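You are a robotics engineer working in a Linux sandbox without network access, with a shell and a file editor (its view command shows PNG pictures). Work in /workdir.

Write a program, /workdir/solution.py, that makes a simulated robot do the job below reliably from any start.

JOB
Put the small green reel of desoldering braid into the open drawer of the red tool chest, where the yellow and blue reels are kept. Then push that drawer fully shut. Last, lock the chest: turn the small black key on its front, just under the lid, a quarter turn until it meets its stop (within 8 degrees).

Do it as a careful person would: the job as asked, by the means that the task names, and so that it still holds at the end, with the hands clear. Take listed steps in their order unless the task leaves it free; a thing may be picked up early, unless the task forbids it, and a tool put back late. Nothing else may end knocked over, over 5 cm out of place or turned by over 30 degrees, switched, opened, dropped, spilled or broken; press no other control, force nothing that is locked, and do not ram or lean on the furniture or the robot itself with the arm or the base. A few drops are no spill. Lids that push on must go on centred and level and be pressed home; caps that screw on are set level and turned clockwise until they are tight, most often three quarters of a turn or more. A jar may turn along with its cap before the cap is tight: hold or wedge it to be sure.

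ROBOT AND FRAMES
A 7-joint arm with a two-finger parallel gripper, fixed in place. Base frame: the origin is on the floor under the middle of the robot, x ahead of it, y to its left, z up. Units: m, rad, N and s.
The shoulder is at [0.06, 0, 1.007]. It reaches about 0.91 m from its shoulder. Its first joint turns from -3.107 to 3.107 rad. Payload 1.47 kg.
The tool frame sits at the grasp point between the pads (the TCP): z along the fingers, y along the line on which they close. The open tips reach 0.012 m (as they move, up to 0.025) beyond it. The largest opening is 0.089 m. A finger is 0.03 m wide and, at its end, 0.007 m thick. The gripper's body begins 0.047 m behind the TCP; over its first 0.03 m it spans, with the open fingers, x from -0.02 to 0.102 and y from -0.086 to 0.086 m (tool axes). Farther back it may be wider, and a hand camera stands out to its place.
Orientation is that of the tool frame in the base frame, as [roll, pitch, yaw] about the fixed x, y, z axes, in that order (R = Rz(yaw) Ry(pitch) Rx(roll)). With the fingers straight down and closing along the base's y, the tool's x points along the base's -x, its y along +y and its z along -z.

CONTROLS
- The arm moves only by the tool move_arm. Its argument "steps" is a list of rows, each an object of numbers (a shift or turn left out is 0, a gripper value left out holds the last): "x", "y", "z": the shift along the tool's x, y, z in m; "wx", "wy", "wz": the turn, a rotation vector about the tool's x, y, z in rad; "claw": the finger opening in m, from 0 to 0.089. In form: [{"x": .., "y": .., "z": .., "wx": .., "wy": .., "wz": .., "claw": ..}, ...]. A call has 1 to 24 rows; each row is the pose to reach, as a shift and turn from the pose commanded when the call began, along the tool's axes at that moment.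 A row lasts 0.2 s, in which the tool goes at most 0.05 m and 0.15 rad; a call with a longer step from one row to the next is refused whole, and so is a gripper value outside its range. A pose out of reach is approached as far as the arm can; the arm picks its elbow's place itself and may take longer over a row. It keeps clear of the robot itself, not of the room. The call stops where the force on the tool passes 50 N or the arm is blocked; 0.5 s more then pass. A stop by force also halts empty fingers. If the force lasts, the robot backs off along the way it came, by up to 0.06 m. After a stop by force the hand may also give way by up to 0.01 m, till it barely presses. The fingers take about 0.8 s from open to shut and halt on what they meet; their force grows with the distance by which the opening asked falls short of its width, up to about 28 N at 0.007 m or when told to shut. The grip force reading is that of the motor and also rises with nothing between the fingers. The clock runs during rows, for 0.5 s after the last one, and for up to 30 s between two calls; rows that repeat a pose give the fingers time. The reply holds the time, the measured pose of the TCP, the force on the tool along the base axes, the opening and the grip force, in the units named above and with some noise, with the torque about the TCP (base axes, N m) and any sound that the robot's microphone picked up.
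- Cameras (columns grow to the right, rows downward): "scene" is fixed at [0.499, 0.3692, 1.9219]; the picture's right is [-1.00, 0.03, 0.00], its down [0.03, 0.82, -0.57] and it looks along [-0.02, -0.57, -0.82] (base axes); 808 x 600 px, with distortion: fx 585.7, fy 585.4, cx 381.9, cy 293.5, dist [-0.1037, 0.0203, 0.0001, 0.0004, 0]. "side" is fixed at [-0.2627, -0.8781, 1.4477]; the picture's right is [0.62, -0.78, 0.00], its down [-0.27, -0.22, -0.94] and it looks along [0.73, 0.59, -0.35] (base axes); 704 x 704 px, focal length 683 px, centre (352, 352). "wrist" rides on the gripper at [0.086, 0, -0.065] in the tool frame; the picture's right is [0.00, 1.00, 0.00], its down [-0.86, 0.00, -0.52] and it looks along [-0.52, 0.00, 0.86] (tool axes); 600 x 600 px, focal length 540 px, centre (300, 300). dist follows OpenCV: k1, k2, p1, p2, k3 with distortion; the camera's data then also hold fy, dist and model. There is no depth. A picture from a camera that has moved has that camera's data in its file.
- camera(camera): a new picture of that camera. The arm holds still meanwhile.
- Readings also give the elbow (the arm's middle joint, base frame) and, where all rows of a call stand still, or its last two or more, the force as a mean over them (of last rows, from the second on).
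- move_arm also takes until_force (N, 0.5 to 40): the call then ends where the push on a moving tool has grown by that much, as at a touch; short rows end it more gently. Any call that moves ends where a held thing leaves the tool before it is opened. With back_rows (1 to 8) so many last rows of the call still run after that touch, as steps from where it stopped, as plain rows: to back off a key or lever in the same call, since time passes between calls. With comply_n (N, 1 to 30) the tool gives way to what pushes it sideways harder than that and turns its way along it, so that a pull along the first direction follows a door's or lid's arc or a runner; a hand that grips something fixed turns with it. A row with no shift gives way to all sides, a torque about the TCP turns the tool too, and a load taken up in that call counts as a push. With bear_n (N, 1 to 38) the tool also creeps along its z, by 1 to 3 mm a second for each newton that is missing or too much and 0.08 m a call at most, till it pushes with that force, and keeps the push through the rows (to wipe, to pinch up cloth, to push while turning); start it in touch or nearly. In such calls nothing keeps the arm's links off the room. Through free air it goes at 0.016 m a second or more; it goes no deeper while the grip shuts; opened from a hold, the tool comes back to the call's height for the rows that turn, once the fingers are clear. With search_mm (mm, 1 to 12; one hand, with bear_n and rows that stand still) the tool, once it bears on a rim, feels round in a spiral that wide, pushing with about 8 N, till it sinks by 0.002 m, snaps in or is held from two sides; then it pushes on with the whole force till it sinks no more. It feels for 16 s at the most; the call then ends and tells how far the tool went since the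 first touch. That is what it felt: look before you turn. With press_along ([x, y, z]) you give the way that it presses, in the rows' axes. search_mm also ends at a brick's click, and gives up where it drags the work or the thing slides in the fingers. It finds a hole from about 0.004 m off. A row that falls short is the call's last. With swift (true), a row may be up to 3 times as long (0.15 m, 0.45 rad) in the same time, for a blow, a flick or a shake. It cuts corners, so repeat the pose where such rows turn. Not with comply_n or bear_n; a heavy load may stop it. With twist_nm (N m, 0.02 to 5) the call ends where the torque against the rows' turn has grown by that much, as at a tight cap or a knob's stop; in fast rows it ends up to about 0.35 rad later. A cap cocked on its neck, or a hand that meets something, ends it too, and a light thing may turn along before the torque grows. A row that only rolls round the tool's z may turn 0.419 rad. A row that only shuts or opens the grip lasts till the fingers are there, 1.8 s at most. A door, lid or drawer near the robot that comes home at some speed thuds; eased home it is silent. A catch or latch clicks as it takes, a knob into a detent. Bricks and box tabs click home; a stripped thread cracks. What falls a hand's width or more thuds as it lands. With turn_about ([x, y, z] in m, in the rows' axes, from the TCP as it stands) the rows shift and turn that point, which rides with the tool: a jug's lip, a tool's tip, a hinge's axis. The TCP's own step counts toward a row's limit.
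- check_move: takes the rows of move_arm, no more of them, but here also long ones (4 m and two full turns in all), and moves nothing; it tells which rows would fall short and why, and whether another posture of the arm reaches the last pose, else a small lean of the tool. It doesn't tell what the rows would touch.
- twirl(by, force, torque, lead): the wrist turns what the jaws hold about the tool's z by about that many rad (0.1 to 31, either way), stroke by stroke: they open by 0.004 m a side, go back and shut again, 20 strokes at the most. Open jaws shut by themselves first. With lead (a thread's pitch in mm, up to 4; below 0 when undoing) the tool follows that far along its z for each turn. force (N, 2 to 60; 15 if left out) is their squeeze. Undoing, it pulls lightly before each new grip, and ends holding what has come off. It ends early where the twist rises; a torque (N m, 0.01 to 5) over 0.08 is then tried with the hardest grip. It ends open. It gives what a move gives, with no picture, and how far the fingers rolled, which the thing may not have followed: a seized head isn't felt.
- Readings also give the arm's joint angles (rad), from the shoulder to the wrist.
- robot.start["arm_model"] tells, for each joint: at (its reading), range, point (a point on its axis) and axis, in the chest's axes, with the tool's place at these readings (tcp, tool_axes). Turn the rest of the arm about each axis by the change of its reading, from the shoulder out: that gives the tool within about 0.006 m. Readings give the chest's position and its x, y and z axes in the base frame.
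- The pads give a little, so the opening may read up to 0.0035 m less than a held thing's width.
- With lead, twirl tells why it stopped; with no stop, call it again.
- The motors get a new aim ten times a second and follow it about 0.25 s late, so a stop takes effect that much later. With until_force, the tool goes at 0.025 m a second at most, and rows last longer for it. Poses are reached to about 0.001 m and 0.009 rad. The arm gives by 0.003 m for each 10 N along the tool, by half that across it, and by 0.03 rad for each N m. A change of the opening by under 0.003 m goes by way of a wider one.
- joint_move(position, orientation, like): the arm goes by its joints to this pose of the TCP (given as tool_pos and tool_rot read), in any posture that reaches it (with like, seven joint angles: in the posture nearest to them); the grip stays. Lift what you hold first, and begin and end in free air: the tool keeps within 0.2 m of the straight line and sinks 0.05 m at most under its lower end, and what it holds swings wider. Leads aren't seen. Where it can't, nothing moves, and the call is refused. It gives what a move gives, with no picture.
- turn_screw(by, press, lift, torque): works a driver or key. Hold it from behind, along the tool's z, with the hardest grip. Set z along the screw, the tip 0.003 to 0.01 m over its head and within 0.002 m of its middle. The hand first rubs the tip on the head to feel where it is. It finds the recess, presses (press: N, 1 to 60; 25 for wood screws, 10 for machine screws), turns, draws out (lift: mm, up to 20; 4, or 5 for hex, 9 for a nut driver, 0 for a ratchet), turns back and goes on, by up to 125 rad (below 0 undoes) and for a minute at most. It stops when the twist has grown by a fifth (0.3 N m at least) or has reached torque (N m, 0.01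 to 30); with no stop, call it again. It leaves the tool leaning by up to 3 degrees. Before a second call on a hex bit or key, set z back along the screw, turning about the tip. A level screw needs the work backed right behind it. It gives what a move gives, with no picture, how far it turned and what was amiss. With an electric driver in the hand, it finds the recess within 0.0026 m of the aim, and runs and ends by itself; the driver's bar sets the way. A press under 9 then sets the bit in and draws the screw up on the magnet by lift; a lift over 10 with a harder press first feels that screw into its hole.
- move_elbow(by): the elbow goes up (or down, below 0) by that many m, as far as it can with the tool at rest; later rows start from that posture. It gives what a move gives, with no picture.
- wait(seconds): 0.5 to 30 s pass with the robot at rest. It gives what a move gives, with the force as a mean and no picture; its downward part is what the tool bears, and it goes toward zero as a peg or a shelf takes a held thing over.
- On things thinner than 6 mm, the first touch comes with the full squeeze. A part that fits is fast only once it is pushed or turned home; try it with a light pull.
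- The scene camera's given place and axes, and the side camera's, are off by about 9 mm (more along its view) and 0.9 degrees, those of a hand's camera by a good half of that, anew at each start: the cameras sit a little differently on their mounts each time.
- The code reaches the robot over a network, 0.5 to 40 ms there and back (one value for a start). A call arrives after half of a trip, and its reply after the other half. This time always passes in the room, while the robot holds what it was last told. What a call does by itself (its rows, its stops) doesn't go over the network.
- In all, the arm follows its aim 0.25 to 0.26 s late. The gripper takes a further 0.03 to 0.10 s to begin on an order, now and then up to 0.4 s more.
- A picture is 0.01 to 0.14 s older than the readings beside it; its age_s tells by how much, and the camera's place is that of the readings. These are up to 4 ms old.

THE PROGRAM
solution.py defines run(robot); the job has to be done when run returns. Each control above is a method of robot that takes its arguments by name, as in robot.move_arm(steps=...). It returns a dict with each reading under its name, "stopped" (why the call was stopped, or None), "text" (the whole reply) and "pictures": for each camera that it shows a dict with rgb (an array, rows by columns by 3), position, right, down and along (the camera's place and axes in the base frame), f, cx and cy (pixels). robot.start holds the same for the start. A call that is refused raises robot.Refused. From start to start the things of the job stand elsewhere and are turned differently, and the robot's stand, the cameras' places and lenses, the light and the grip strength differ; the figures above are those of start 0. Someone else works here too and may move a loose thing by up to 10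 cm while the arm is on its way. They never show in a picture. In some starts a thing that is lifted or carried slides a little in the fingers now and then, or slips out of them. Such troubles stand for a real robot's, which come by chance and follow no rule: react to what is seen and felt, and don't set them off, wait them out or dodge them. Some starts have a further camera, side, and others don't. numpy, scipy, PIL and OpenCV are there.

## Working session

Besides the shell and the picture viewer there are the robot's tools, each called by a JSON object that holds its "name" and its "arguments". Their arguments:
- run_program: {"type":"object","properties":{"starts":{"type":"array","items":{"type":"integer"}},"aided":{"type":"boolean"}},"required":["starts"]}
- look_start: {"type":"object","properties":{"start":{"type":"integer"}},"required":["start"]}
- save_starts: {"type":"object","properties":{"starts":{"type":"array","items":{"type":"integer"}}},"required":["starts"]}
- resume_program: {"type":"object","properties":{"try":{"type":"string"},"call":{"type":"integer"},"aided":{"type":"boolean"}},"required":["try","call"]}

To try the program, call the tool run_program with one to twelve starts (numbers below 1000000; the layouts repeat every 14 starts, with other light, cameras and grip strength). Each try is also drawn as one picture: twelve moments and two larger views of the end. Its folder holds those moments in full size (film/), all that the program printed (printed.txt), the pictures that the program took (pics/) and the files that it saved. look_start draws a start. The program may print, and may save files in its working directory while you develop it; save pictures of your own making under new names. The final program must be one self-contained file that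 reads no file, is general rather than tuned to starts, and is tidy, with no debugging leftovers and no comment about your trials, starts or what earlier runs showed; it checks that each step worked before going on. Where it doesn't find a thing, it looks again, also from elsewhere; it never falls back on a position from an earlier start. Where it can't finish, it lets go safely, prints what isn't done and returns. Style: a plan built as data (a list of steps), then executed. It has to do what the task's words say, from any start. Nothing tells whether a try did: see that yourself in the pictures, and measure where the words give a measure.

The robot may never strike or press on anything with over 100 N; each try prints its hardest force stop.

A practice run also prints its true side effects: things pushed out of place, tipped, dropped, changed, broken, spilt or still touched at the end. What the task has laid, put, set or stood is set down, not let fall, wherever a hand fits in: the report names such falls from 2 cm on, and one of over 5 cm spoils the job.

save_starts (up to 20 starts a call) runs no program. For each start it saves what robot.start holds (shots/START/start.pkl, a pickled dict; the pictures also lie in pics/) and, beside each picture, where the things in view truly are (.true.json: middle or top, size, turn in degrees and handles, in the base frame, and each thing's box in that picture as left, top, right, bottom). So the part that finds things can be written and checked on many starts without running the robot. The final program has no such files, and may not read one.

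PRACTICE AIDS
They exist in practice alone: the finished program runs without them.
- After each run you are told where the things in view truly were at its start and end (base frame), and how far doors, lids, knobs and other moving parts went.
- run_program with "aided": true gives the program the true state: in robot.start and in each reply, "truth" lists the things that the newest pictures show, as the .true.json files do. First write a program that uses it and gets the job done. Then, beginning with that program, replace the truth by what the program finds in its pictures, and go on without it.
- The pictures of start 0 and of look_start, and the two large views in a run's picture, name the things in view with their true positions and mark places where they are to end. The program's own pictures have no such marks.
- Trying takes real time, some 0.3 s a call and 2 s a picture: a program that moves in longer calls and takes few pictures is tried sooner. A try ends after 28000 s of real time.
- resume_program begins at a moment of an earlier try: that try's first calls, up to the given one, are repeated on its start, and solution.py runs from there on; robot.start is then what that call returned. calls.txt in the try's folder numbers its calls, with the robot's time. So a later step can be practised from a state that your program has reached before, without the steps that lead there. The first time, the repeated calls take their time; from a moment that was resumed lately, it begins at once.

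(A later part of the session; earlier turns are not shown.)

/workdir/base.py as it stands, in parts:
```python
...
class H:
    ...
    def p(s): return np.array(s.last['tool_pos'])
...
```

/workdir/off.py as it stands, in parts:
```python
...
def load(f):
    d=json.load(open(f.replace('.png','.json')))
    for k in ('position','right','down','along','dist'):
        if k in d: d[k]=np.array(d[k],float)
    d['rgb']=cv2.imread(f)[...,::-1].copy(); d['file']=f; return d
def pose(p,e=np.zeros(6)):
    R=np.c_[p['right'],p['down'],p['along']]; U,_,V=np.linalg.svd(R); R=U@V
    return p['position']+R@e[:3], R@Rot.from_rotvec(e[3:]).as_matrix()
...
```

```bash
cd /workdir; mkdir -p src; cat > src/1_head.py <<'E'
"""Put the green braid reel into the open drawer of the red tool chest, shut it and lock it.

The fixed cameras tell roughly where the chest and the reel are. The hand camera, whose mount
is calibrated on the chest, tells exactly. Every contact is made slowly and ended by force.
"""
import copy
import itertools
from collections import Counter, namedtuple

import cv2
import numpy as np
from scipy.optimize import least_squares
from scipy.spatial import cKDTree
from scipy.spatial.transform import Rotation

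UP = np.array([0.0, 0.0, 1.0])
BENCH_HEIGHT = 0.90  # a first guess; the hand camera measures it

# The chest in its own frame, from the middle of the lock: u inward, v to the left, w up.
# Boxes are (lowest corner, highest corner).
BODY = ((0.0, -0.387, -0.331), (0.290, 0.207, 0.069))
PULLS = ((-0.019, -0.370, -0.310), (0.0, 0.190, -0.028))
LID_LIP = ((-0.012, -0.140, 0.018), (0.0, -0.040, 0.030))
KEY = ((-0.037, -0.003, -0.013), (0.0, 0.003, 0.013))
KEY_BOW = ((-0.036, -0.002, -0.012), (-0.014, 0.002, 0.012))
COLLAR_RADIUS, COLLAR_U = 0.0095, -0.001
DRAWER_V, DRAWER_WALL = (-0.0805, 0.1805), 0.0085
DRAWER_UNDERSIDE, DRAWER_FLOOR, DRAWER_RIM = -0.128, -0.117, -0.080
# With the drawer shut: the face of its pull, its red rim and the inside of its front.
PULL_U, RIM_U, INSIDE_U = -0.018, 0.0055, 0.0165
PULL_W = -0.088

REEL_RADIUS, REEL_HEIGHT = 0.023, 0.011

# The hand, in the tool frame.
CAMERA_PLACE = np.array([0.086, 0.0, -0.065])
CAMERA_AXIS = np.array([-0.517, 0.0, 0.856])
FINGER_HALF_WIDTH = 0.015
WIDE_OPEN, AROUND_REEL, OFF_REEL, AROUND_KEY = 0.089, 0.060, 0.054, 0.022
ON_REEL, ON_KEY = (0.040, 0.050), (0.001, 0.008)  # openings that mean a good hold
SHOULDER, REACH = np.array([0.06, 0.0, 1.007]), 0.93

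Pose = namedtuple("Pose", "position axes")
Reel = namedtuple("Reel", "centre direction distance misfit")


class Setback(Exception):
    """A step did not work out."""


def require(condition, reason):
    if not condition:
        raise Setback(reason)


# ---------------------------------------------------------------- geometry

def unit(vectors):
    return vectors / np.linalg.norm(vectors, axis=-1, keepdims=True)


def heading(yaw):
    return np.array([np.cos(yaw), np.sin(yaw), 0.0])


def bearing(point):
    """Yaw of the line from the shoulder to a point."""
    return np.arctan2(point[1] - SHOULDER[1], point[0] - SHOULDER[0])


def turned(rotvec):
    return Rotation.from_rotvec(rotvec).as_matrix()


def turn_between(axes, other):
    """Rotation vector from one orientation to another, along the first one's axes."""
    return Rotation.from_matrix(axes.T @ other).as_rotvec()


def facing(yaw, tilt, roll=0.0):
    """Tool axes with the fingers raised from straight down toward yaw and the camera on top.

    yaw is in rad; tilt and roll (about the fingers) are in degrees.
    """
    sin, cos = np.sin(np.radians(tilt)), np.cos(np.radians(tilt))
    z = sin * heading(yaw) - cos * UP
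    x = cos * heading(yaw) + sin * UP
    return np.column_stack([x, np.cross(z, x), z]) @ turned([0, 0, np.radians(roll)])


def shifted(pose, shift):
    return Pose(pose.position + shift, pose.axes)


def between(start, end, step, turn):
    """Poses on the straight way from start (left out) to end, at most step and turn apart."""
    shift, rotvec = end.position - start.position, turn_between(start.axes, end.axes)
    count = int(np.ceil(max(np.linalg.norm(shift) / step, np.linalg.norm(rotvec) / turn, 1)))
    return [Pose(start.position + part * shift, start.axes @ turned(part * rotvec))
            for part in np.arange(1, count + 1) / count]


def box_corners(box):
    return np.array(list(itertools.product(*zip(*box))))


def tip_reach(opening):
    """How far the finger tips stand beyond the TCP."""
    return np.interp(opening, [0, 0.03, 0.046, 0.06, 0.075, 0.089],
                     [0.0244, 0.0250, 0.0235, 0.0213, 0.0174, 0.0123])


def hand_shape(opening):
    """The hand and wrist as spheres in the tool frame: rows of x, y, z, radius."""
    tip, inner = tip_reach(opening), opening / 2
    spheres = [(*CAMERA_PLACE, 0.022), (0.06, 0, -0.10, 0.012), (-0.045, 0, -0.122, 0.03)]
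    spheres += [(0, 0, z, 0.05) for z in (-0.16, -0.20, -0.24, -0.27)]
    for side in (-1, 1):
        spheres += [(0, side * (inner + 0.026), tip - 0.068, 0.018),
                    (0, side * 0.03, -0.072, 0.027), (0, side * 0.02, -0.11, 0.036)]
        for back, x in itertools.product(np.arange(6) * 0.01, (-1, 0, 1)):
            outer = inner + 0.007 + 0.42 * back
            spheres.append((x * FINGER_HALF_WIDTH, side * outer, tip - back, 0))
    return np.array(spheres)


def reel_in_grip():
    """Where the reel's foot belongs, in the tool frame: at the fingers' lower corners."""
    return np.array([-FINGER_HALF_WIDTH, 0, tip_reach(2 * REEL_RADIUS)])


def grip_pose(foot, yaw, tilt):
    """The tilted pose that holds a reel lying with the middle of its underside at foot."""
    axes = facing(yaw, tilt)
    return Pose(foot - 0.003 * heading(yaw) - axes @ reel_in_grip(), axes)


def camera_pose(target, distance, axes):
    """The pose from which the hand camera looks straight at a target."""
    return Pose(target - axes @ (CAMERA_PLACE + distance * CAMERA_AXIS), axes)


class Chest:
    """Where the tool chest stands and how far its drawer is open."""

    def __init__(self, origin, yaw, opening=0.0):
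        self.origin, self.yaw, self.opening = np.array(origin), yaw, opening

    @property
    def axes(self):
        return turned([0, 0, self.yaw])

    @property
    def bench(self):
        return self.origin[2] + BODY[0][2]

    @property
    def floor(self):
        return self.origin[2] + DRAWER_FLOOR

    def point(self, u, v, w):
        return self.origin + np.stack(np.broadcast_arrays(u, v, w), -1) @ self.axes.T

    def local(self, points):
        return (points - self.origin) @ self.axes

    def over_drawer(self, points):
        u, v, _ = self.local(points).T
        return (u > -self.opening) & (u < 0.1) & (v > DRAWER_V[0]) & (v < DRAWER_V[1])

    def solids(self):
        """Boxes that the hand keeps off: the chest with what stands out, and the drawer."""
        right, left = DRAWER_V
        low = (-self.opening, right - DRAWER_WALL, DRAWER_UNDERSIDE)
        high = (0.0, left + DRAWER_WALL, DRAWER_RIM)
        return np.array([
            BODY, PULLS, LID_LIP, KEY,
            ((PULL_U - self.opening, *low[1:]), (INSIDE_U - self.opening, *high[1:])),
            (low, (0.0, right, DRAWER_RIM)),
            ((low[0], left, low[2]), high)])

    def clearance(self, poses, opening):
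        """For each pose, the gap between the hand and the chest."""
        shape = hand_shape(opening)
        centres = self.local(np.array([p.position + shape[:, :3] @ p.axes.T for p in poses]))
        gaps = [np.linalg.norm(centres - np.clip(centres, low, high), axis=-1) - shape[:, 3]
                for low, high in self.solids()]
        return np.min(gaps, axis=(0, 2))


E
cat > src/2_vision.py <<'E'
# ---------------------------------------------------------------- vision

class View:
    """A picture with its camera. Pixel coordinates are those of the array."""

    def __init__(self, picture):
        self.rgb = cv2.GaussianBlur(picture["rgb"].astype(np.float32), (0, 0), 0.7)
        self.given_position = np.array(picture["position"], float)
        self.given_axes = Rotation.from_matrix(np.column_stack(
            [picture["right"], picture["down"], picture["along"]])).as_matrix()
        self.position, self.axes = self.given_position, self.given_axes
        self.f = picture["f"]
        self.lens = np.array([[self.f, 0, picture["cx"] - 0.5],
                              [0, picture.get("fy", self.f), picture["cy"] - 0.5], [0, 0, 1]])
        self.dist = np.array(picture.get("dist", np.zeros(5)), float)

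    def mounted(self, error):
        """The same view with the camera shifted and turned along its own axes."""
        view = copy.copy(self)
        view.position = self.given_position + self.given_axes @ error[:3]
        view.axes = self.given_axes @ turned(error[3:])
        return view

    def rays(self, pixels):
        flat = cv2.undistortPoints(np.array(pixels, float).reshape(-1, 1, 2), self.lens, self.dist)
        return unit(np.insert(flat[:, 0], 2, 1, axis=1)) @ self.axes.T

    def project(self, points):
        seen = (points - self.position) @ self.axes
        x, y = np.moveaxis(seen[..., :2] / np.maximum(seen[..., 2:], 1e-3), -1, 0)
        k1, k2, p1, p2, k3 = self.dist
        r2 = x * x + y * y
        radial = 1 + r2 * (k1 + r2 * (k2 + r2 * k3))
        bent = np.stack([x * radial + 2 * p1 * x * y + p2 * (r2 + 2 * x * x),
                         y * radial + 2 * p2 * x * y + p1 * (r2 + 2 * y * y)], -1)
        return bent * np.diag(self.lens)[:2] + self.lens[:2, 2]

    def colours_at(self, points):
        """The colours that a grid of points in space shows; black outside the picture."""
        pixels = np.clip(self.project(points), -9, 9999).astype(np.float32)
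        return cv2.remap(self.rgb, pixels, None, cv2.INTER_LINEAR)

    def at_height(self, rays, height):
        """Where rays meet a level plane."""
        return self.position + rays * (height - self.position[2]) / np.minimum(rays[..., 2:], -1e-3)


def excess(rgb, colour):
    """By how much the channels of a colour exceed the others."""
    own = {"red": [0], "green": [1], "blue": [2], "yellow": [0, 1]}[colour]
    others = [channel for channel in range(3) if channel not in own]
    return rgb[..., own].min(-1) - rgb[..., others].max(-1)


def purity(rgb, colour):
    return excess(rgb, colour) / (rgb.max(-1) + 20)


def colour_mask(rgb, colour):
    least = {"red": 0.27, "green": 0.11, "blue": 0.25, "yellow": 0.45}[colour]
    return (purity(rgb, colour) > least).astype(np.uint8)


def chest_evidence(view):
    """Rays through and around the largest red patch: (place, rays, which are red), or None."""
    mask = colour_mask(view.rgb, "red")
    joined = cv2.morphologyEx(mask, cv2.MORPH_CLOSE, np.ones((9, 9)))
    count, labels, stats, _ = cv2.connectedComponentsWithStats(joined)
    if count < 2 or stats[1:, cv2.CC_STAT_AREA].max() < 0.015 * mask.size:
        return None
    patch = 1 + stats[1:, cv2.CC_STAT_AREA].argmax()
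    rows, columns = np.mgrid[2:mask.shape[0]:8, 2:mask.shape[1]:8].reshape(2, -1)
    red = (labels[rows, columns] == patch) & (mask[rows, columns] > 0)
    return view.position, view.rays(np.column_stack([columns, rows])), red


def outline_score(chest, evidence):
    """How well the chest's box covers the red patches and nothing else; 1 at best."""
    low, high = np.array(BODY)
    scores = []
    for position, rays, red in evidence:
        eye, along = chest.local(position), (rays @ chest.axes + 1e-9).T
        first, second = (low - eye)[:, None] / along, (high - eye)[:, None] / along
        enter, leave = np.minimum(first, second).max(0), np.maximum(first, second).min(0)
        hit = (enter < leave) & (enter > 0)
        u, _, w = eye[:, None] + enter * along
        on_drawers = (u < low[0] + 1e-4) & (w < PULLS[1][2])
        wrong = np.where(on_drawers, 0.15, 0.7)[hit & ~red].sum()
        scores.append((np.sum(hit & red) - wrong) / red.sum())
    return np.mean(scores)


def fit_chest(views):
    """The chest's rough place from its red outline in some views, or None."""
    evidence = [found for found in map(chest_evidence, views) if found]
    if not evidence:
        return None
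    middle = np.mean(BODY, axis=0) * [1, 1, 0]

    def chest_at(x, y, yaw):
        return Chest([x, y, BENCH_HEIGHT - BODY[0][2]] - turned([0, 0, yaw]) @ middle, yaw)

    def climb(guess, steps):
        best = outline_score(chest_at(*guess), evidence), guess
        for step in steps:
            moves = np.vstack([np.eye(3), -np.eye(3)]) * [step, step, 3 * step]
            while True:
                nearby = max(((outline_score(chest_at(*g), evidence), g) for g in best[1] + moves),
                             key=lambda scored: scored[0])
                if nearby[0] <= best[0]:
                    break
                best = nearby
        return best

    position, rays, red = evidence[0]
    ray = rays[red].mean(0)
    centre = position + ray * (BENCH_HEIGHT + 0.3 - position[2]) / min(ray[2], -0.1)
    guesses = [np.array([*centre[:2], bearing(centre) + turn]) for turn in (-0.7, -0.2, 0.3, 0.8)]
    _, best = max((climb(guess, (0.06, 0.03, 0.015)) for guess in guesses),
                  key=lambda scored: scored[0])
    score, best = climb(best, (0.008, 0.004, 0.002))
    return chest_at(*best) if score > 0.6 else None


def find_lock(view, chest, window):
    """The ray to the middle of the lock's round collar, sought on the red front, or None."""
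    cell = 0.0005
    span = np.arange(-window - 0.016, window + 0.016, cell)
    redness = purity(view.colours_at(chest.point(COLLAR_U, span, span[:, None])), "red")
    radius = np.hypot(*np.mgrid[-30:31, -30:31]) * cell
    disc, ring = radius < 0.8 * COLLAR_RADIUS, (radius > 1.2 * COLLAR_RADIUS) & (radius < 0.015)
    match = cv2.filter2D(redness, -1, ring / ring.sum() - disc / disc.sum())[32:-32, 32:-32]
    row, column = np.unravel_index(match.argmax(), match.shape)
    if match[row, column] < 0.25:
        return None

    circle = np.array([span[column + 32], span[row + 32], COLLAR_RADIUS])
    angles, radii = np.radians(np.arange(0, 360, 4))[:, None], np.arange(0.006, 0.014, 0.0001)
    for _ in range(2):
        v, w = circle[0] + radii * np.cos(angles), circle[1] + radii * np.sin(angles)
        redness = purity(view.colours_at(chest.point(COLLAR_U, v, w)), "red")
        inside, outside = redness[:, :12].mean(1), redness[:, -12:].mean(1)
        clean = np.flatnonzero((outside - inside > 0.25) & (outside > 0.8 * np.median(outside)))
        if len(clean) < 40:
            return None
        edge = (redness > ((inside + outside) / 2)[:, None]).argmax(1)[clean]
        v, w = v[clean, edge], w[clean, edge]
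        fit = least_squares(lambda c: np.hypot(v - c[0], w - c[1]) - c[2], circle,
                            loss="cauchy", f_scale=0.0002, x_scale=0.001)
        circle = fit.x
    if np.median(np.abs(fit.fun)) > 0.0005 or abs(circle[2] / COLLAR_RADIUS - 1) > 0.25:
        return None
    return unit(chest.point(COLLAR_U, *circle[:2]) - view.position)


def find_drawer_rim(view, chest):
    """Points on the thin red rim between the open drawer's dark inside and its pull, or None."""
    cell = 0.0005
    u, v = np.arange(-0.26, -0.03, cell), np.arange(DRAWER_V[0] + 0.01, DRAWER_V[1] - 0.01, 0.004)
    rgb = view.colours_at(chest.point(u[:, None], v, DRAWER_RIM))
    redness = cv2.GaussianBlur(purity(rgb, "red"), (1, 0), 0, sigmaY=2)
    ridge = redness - np.maximum(np.roll(redness, 16, 0), np.roll(redness, -16, 0))
    peak, columns = ridge.argmax(0), np.arange(len(v))
    found = ridge[peak, columns] > 0.15
    if found.sum() < len(v) / 3:
        return None
    near = np.abs(np.arange(len(u))[:, None] - peak) < 10
    weight = np.clip(ridge - 0.5 * ridge.max(0), 0, None) * near + 1e-12
    u, v = (u @ weight / weight.sum(0))[found], v[found]
    fit = least_squares(lambda line: line[0] + line[1] * v - u, [np.median(u), 0],
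                        loss="cauchy", f_scale=0.001)
    on_line = np.abs(fit.fun) < 0.0015
    if on_line.sum() < len(columns) / 3:
        return None
    return chest.point(u[on_line], v[on_line], DRAWER_RIM)


def coloured_outlines(view, colour):
    """Outlines of the patches of a colour, each cut where its colour has half faded."""
    mask = cv2.morphologyEx(colour_mask(view.rgb, colour), cv2.MORPH_CLOSE, np.ones((3, 3)))
    strength = excess(view.rgb, colour)
    count, labels, stats, _ = cv2.connectedComponentsWithStats(mask)
    for label in range(1, count):
        if stats[label, cv2.CC_STAT_AREA] < 20:
            continue
        patch = labels == label
        around = cv2.dilate(patch.astype(np.uint8), np.ones((5, 5))) > 0
        rows, columns = np.nonzero(around & (strength > 0.4 * np.median(strength[patch])))
        if len(rows) >= 20:
            yield cv2.convexHull(np.column_stack([columns, rows]))[:, 0]


def find_reels(view, colour, chest):
    """Patches of a colour read as reels lying in the drawer or on the bench, best fit first.

    distance is what the patch's size implies; misfit is 0 for a whole reel lying flat there.
    """
    reels = []
    for outline in coloured_outlines(view, colour):
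        rays = view.rays(outline)
        axis = unit(rays.min(0) + rays.max(0))
        across = np.linalg.svd(axis[None])[2][1:]
        flat = view.f * (rays @ across.T) / (rays @ axis)[:, None]
        moments = cv2.moments(flat.astype(np.float32))
        area = moments["m00"]
        if area < 12 or axis[2] > -0.15:
            continue
        offset = np.array([moments["m10"], moments["m01"]]) / area
        direction = unit(axis + offset @ across / view.f)
        spread = [[moments["mu20"], moments["mu11"]], [moments["mu11"], moments["mu02"]]]
        minor, major = 2 * np.sqrt(np.linalg.eigvalsh(spread) / area)
        distance = REEL_RADIUS * view.f / (major + 0.2)

        centre = view.at_height(direction, chest.floor + REEL_HEIGHT / 2)
        if not chest.over_drawer(centre):
            centre = view.at_height(direction, chest.bench + REEL_HEIGHT / 2)
        steep = -direction[2]
        flattening = min(1, steep + 0.17 * np.sqrt(1 - steep ** 2))
        misfit = (abs(np.log(distance / np.linalg.norm(centre - view.position)))
                  + abs(minor / major - flattening) + 3 * abs(1 - area / (np.pi * minor * major)))
        reels.append(Reel(centre, direction, distance, misfit))
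    return sorted(reels, key=lambda reel: reel.misfit)


def key_angle(view, chest):
    """How far the key's flat black bow is turned clockwise from upright, in degrees."""
    blackness = (view.rgb.max(-1) < 70) & (purity(view.rgb, "red") < 0.15)

    def agreement(angle):
        corners = box_corners(KEY_BOW) @ turned([np.radians(angle), 0, 0]).T
        outline = cv2.convexHull(np.int32(view.project(chest.point(*corners.T)) * 16))
        bow = cv2.fillConvexPoly(np.zeros(blackness.shape, np.uint8), outline, 1, shift=4)
        around = cv2.dilate(bow, np.ones((9, 9))) > bow
        return blackness[bow > 0].mean() - blackness[around].mean()

    return max(range(-44, 136, 2), key=agreement)


def clutter_around(view, centre):
    """Points near a reel where something other than the plain surface shows."""
    x, y = np.mgrid[-0.07:0.07:0.001, -0.07:0.07:0.001]
    points = centre + np.stack([x, y, 0 * x], -1)
    rgb, beside = view.colours_at(points), np.hypot(x, y) > REEL_RADIUS + 0.004
    plain = np.median(rgb[beside], axis=0)
    odd = beside & (np.abs(rgb - plain).max(-1) > 25 + 0.2 * plain.max())
    return points[cv2.morphologyEx(odd.astype(np.uint8), cv2.MORPH_OPEN, np.ones((5, 5))) > 0]


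def drawer_contents(view, chest):
    """Points on the yellow and blue reels that the drawer shows."""
    rows, columns = np.nonzero(colour_mask(view.rgb, "yellow") | colour_mask(view.rgb, "blue"))
    if not len(rows):
        return np.zeros((0, 3))
    rays = view.rays(np.column_stack([columns, rows])[::7])
    points = view.at_height(rays, chest.floor + REEL_HEIGHT / 2)
    return points[chest.over_drawer(points)]


class Calibration:
    """Finds how the hand camera really sits, from landmarks seen in several poses.

    The first landmark is the lock; the others are reels lying in the drawer.
    """

    def __init__(self, lock):
        self.mount, self.landmarks, self.sightings = np.zeros(6), [lock], []

    def see_lock(self, view, ray):
        self.sightings.append((view, 0, view.project(view.position + ray)))

    def see_reel(self, view, reel):
        gaps = np.linalg.norm(np.array(self.landmarks) - reel.centre, axis=1)
        index = gaps.argmin()
        if gaps[index] > REEL_RADIUS:
            index = len(self.landmarks)
            self.landmarks.append(reel.centre)
        self.sightings.append((view, index, view.project(reel.centre)))

    def solve(self):
        """Updates the mount and the landmarks; returns the typical error left, in pixels."""
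        def errors(values):
            mount, points = values[:6], values[6:].reshape(-1, 3)
            seen = [view.mounted(mount).project(points[index]) - pixel
                    for view, index, pixel in self.sightings]
            depth = points[1:, 2] - points[0, 2] - DRAWER_FLOOR - REEL_HEIGHT / 2
            height = points[0, 2] + BODY[0][2] - BENCH_HEIGHT
            return np.concatenate([np.ravel(seen) / 0.5, depth / 0.001, [height / 0.02],
                                   mount[:3] / 0.004, mount[3:] / 0.008])

        fit = least_squares(errors, np.concatenate([self.mount, *self.landmarks]),
                            loss="soft_l1", f_scale=2, x_scale=0.005)
        self.mount, self.landmarks = fit.x[:6], list(fit.x[6:].reshape(-1, 3))
        return 0.5 * np.median(np.abs(fit.fun[:2 * len(self.sightings)]))


E
cat src/1_head.py src/2_vision.py > lib.py
cat > t_coarse.py <<'E'
import sys,pickle,json,time; from lib import *
import lib
np.set_printoptions(precision=3,suppress=True,linewidth=170)
def truth(s):
    T=json.load(open(f'shots/{s}/pics/000_scene.true.json'))['things']; k=[t for t in T if 'key' in t['name']][0]
    return Chest(k['pivot'],np.arctan2(k['axis'][1],k['axis'][0]),.15), np.array([t for t in T if t['name']=='desoldering braid' and t['centre'][2]<1][0]['centre'])
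if __name__=='__main__':
  for names in (['scene'],['scene','side']):
    E=[]
    for s in range(int(sys.argv[1]),int(sys.argv[2])):
        d=pickle.load(open(f'shots/{s}/start.pkl','rb')); tc,tr=truth(s); V=[View(d['pictures'][n]) for n in names if n in d['pictures']]
        t=time.time(); c=fit_chest(V); t=time.time()-t
        if c is None: print(s,'NONE',outline_score(tc,[chest_evidence(v) for v in V])); continue
        e=np.r_[tc.local(c.origin)[:2]*1000,np.degrees(c.yaw-tc.yaw),outline_score(c,[chest_evidence(v) for v in V]),t]; E.append(e)
        if abs(e[:2]).max()>40 or abs(e[2])>4: print(s,e,outline_score(tc,[chest_evidence(v) for v in V]))
        c.opening=.15
        R=[r for r in find_reels(V[-1],'green',c) if np.linalg.norm(r.centre-SHOULDER)<REACH]
        if not R or np.linalg.norm(R[0].centre-tr)>.06 or R[0].misfit>.3: print(s,'reel',[((r.centre-tr).round(3),round(r.misfit,2)) for r in R])
    E=np.array(E); print(names,'mean',E.mean(0),'sd',E.std(0),'max',abs(E).max(0),'min score',E[:,3].min())
E
python3 t_coarse.py 0 60
```

```text
2 [-6.95  82.858 -3.02   0.871  0.279] 0.8121126760563381
2 reel [(array([-0.047,  0.038,  0.001]), np.float64(0.11))]
6 [41.192 -0.502 -1.533  0.926  0.254] 0.8839506172839505
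26 [43.585 10.385  0.403  0.888  0.313] 0.7907894736842106
30 [37.317 53.59  -2.538  0.912  0.275] 0.8665499124343258
30 reel [(array([-0.002,  0.031,  0.001]), np.float64(1.19))]
57 [43.97  36.933 -5.844  0.93   0.253] 0.8899569583931133
59 [ 40.056 -24.706  -2.437   0.96    0.345] 0.9146734854445319
['scene'] mean [ 5.97   2.053 -0.278  0.929  0.308] sd [17.647 18.33   1.415  0.026  0.047] max [43.97  82.858  5.844  0.975  0.463] min score 0.8433359621451105
7 NONE -0.10417991536889604
14 [56.16  30.962 -6.671  0.676  0.732] 0.616372150088708
26 [41.891 13.013 -1.202  0.787  0.603] 0.7430968409395582
47 [ 73.516  28.447 -13.042   0.768   0.482] 0.7596455818354251
50 [41.25   8.601 -3.208  0.763  0.537] 0.7361956987631231
['scene', 'side'] mean [ 7.149  1.591 -0.314  0.842  0.626] sd [17.645 12.756  2.225  0.081  0.076] max [73.516 30.962 13.042  0.942  0.809] min score 0.6441604154280148
```

```bash
cd /workdir; cat > t_over.py <<'E'
from t_coarse import *
def draw(im,v,c,col):
    P=box_corners(BODY); px=v.project(c.point(*P.T))
    for i in range(8):
        for j in range(i):
            if (P[i]!=P[j]).sum()==1:
                q=v.project(c.point(*np.linspace(P[i],P[j],10).T)); cv2.polylines(im,[q.astype(np.int32)],False,col,1)
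ims=[]
for a in sys.argv[1:]:
    s,n=a.split(':'); s=int(s); d=pickle.load(open(f'shots/{s}/start.pkl','rb')); tc,tr=truth(s); v=View(d['pictures'][n])
    im=d['pictures'][n]['rgb'][...,::-1].copy(); m=colour_mask(v.rgb,'red'); im[(m>0)&(np.indices(m.shape).sum(0)%4==0)]=(255,255,0)
    draw(im,v,tc,(0,255,0)); c=fit_chest([v])
    if c: draw(im,v,c,(255,0,255))
    ims.append(cv2.resize(im,(600,500),interpolation=cv2.INTER_AREA))
cv2.imwrite('v/a.png',np.vstack([np.hstack(ims[i:i+3]) for i in range(0,len(ims),3)]))
E
python3 t_over.py 2:scene 30:scene 57:scene 7:side 14:side 47:side
```

```text
(no output)
```

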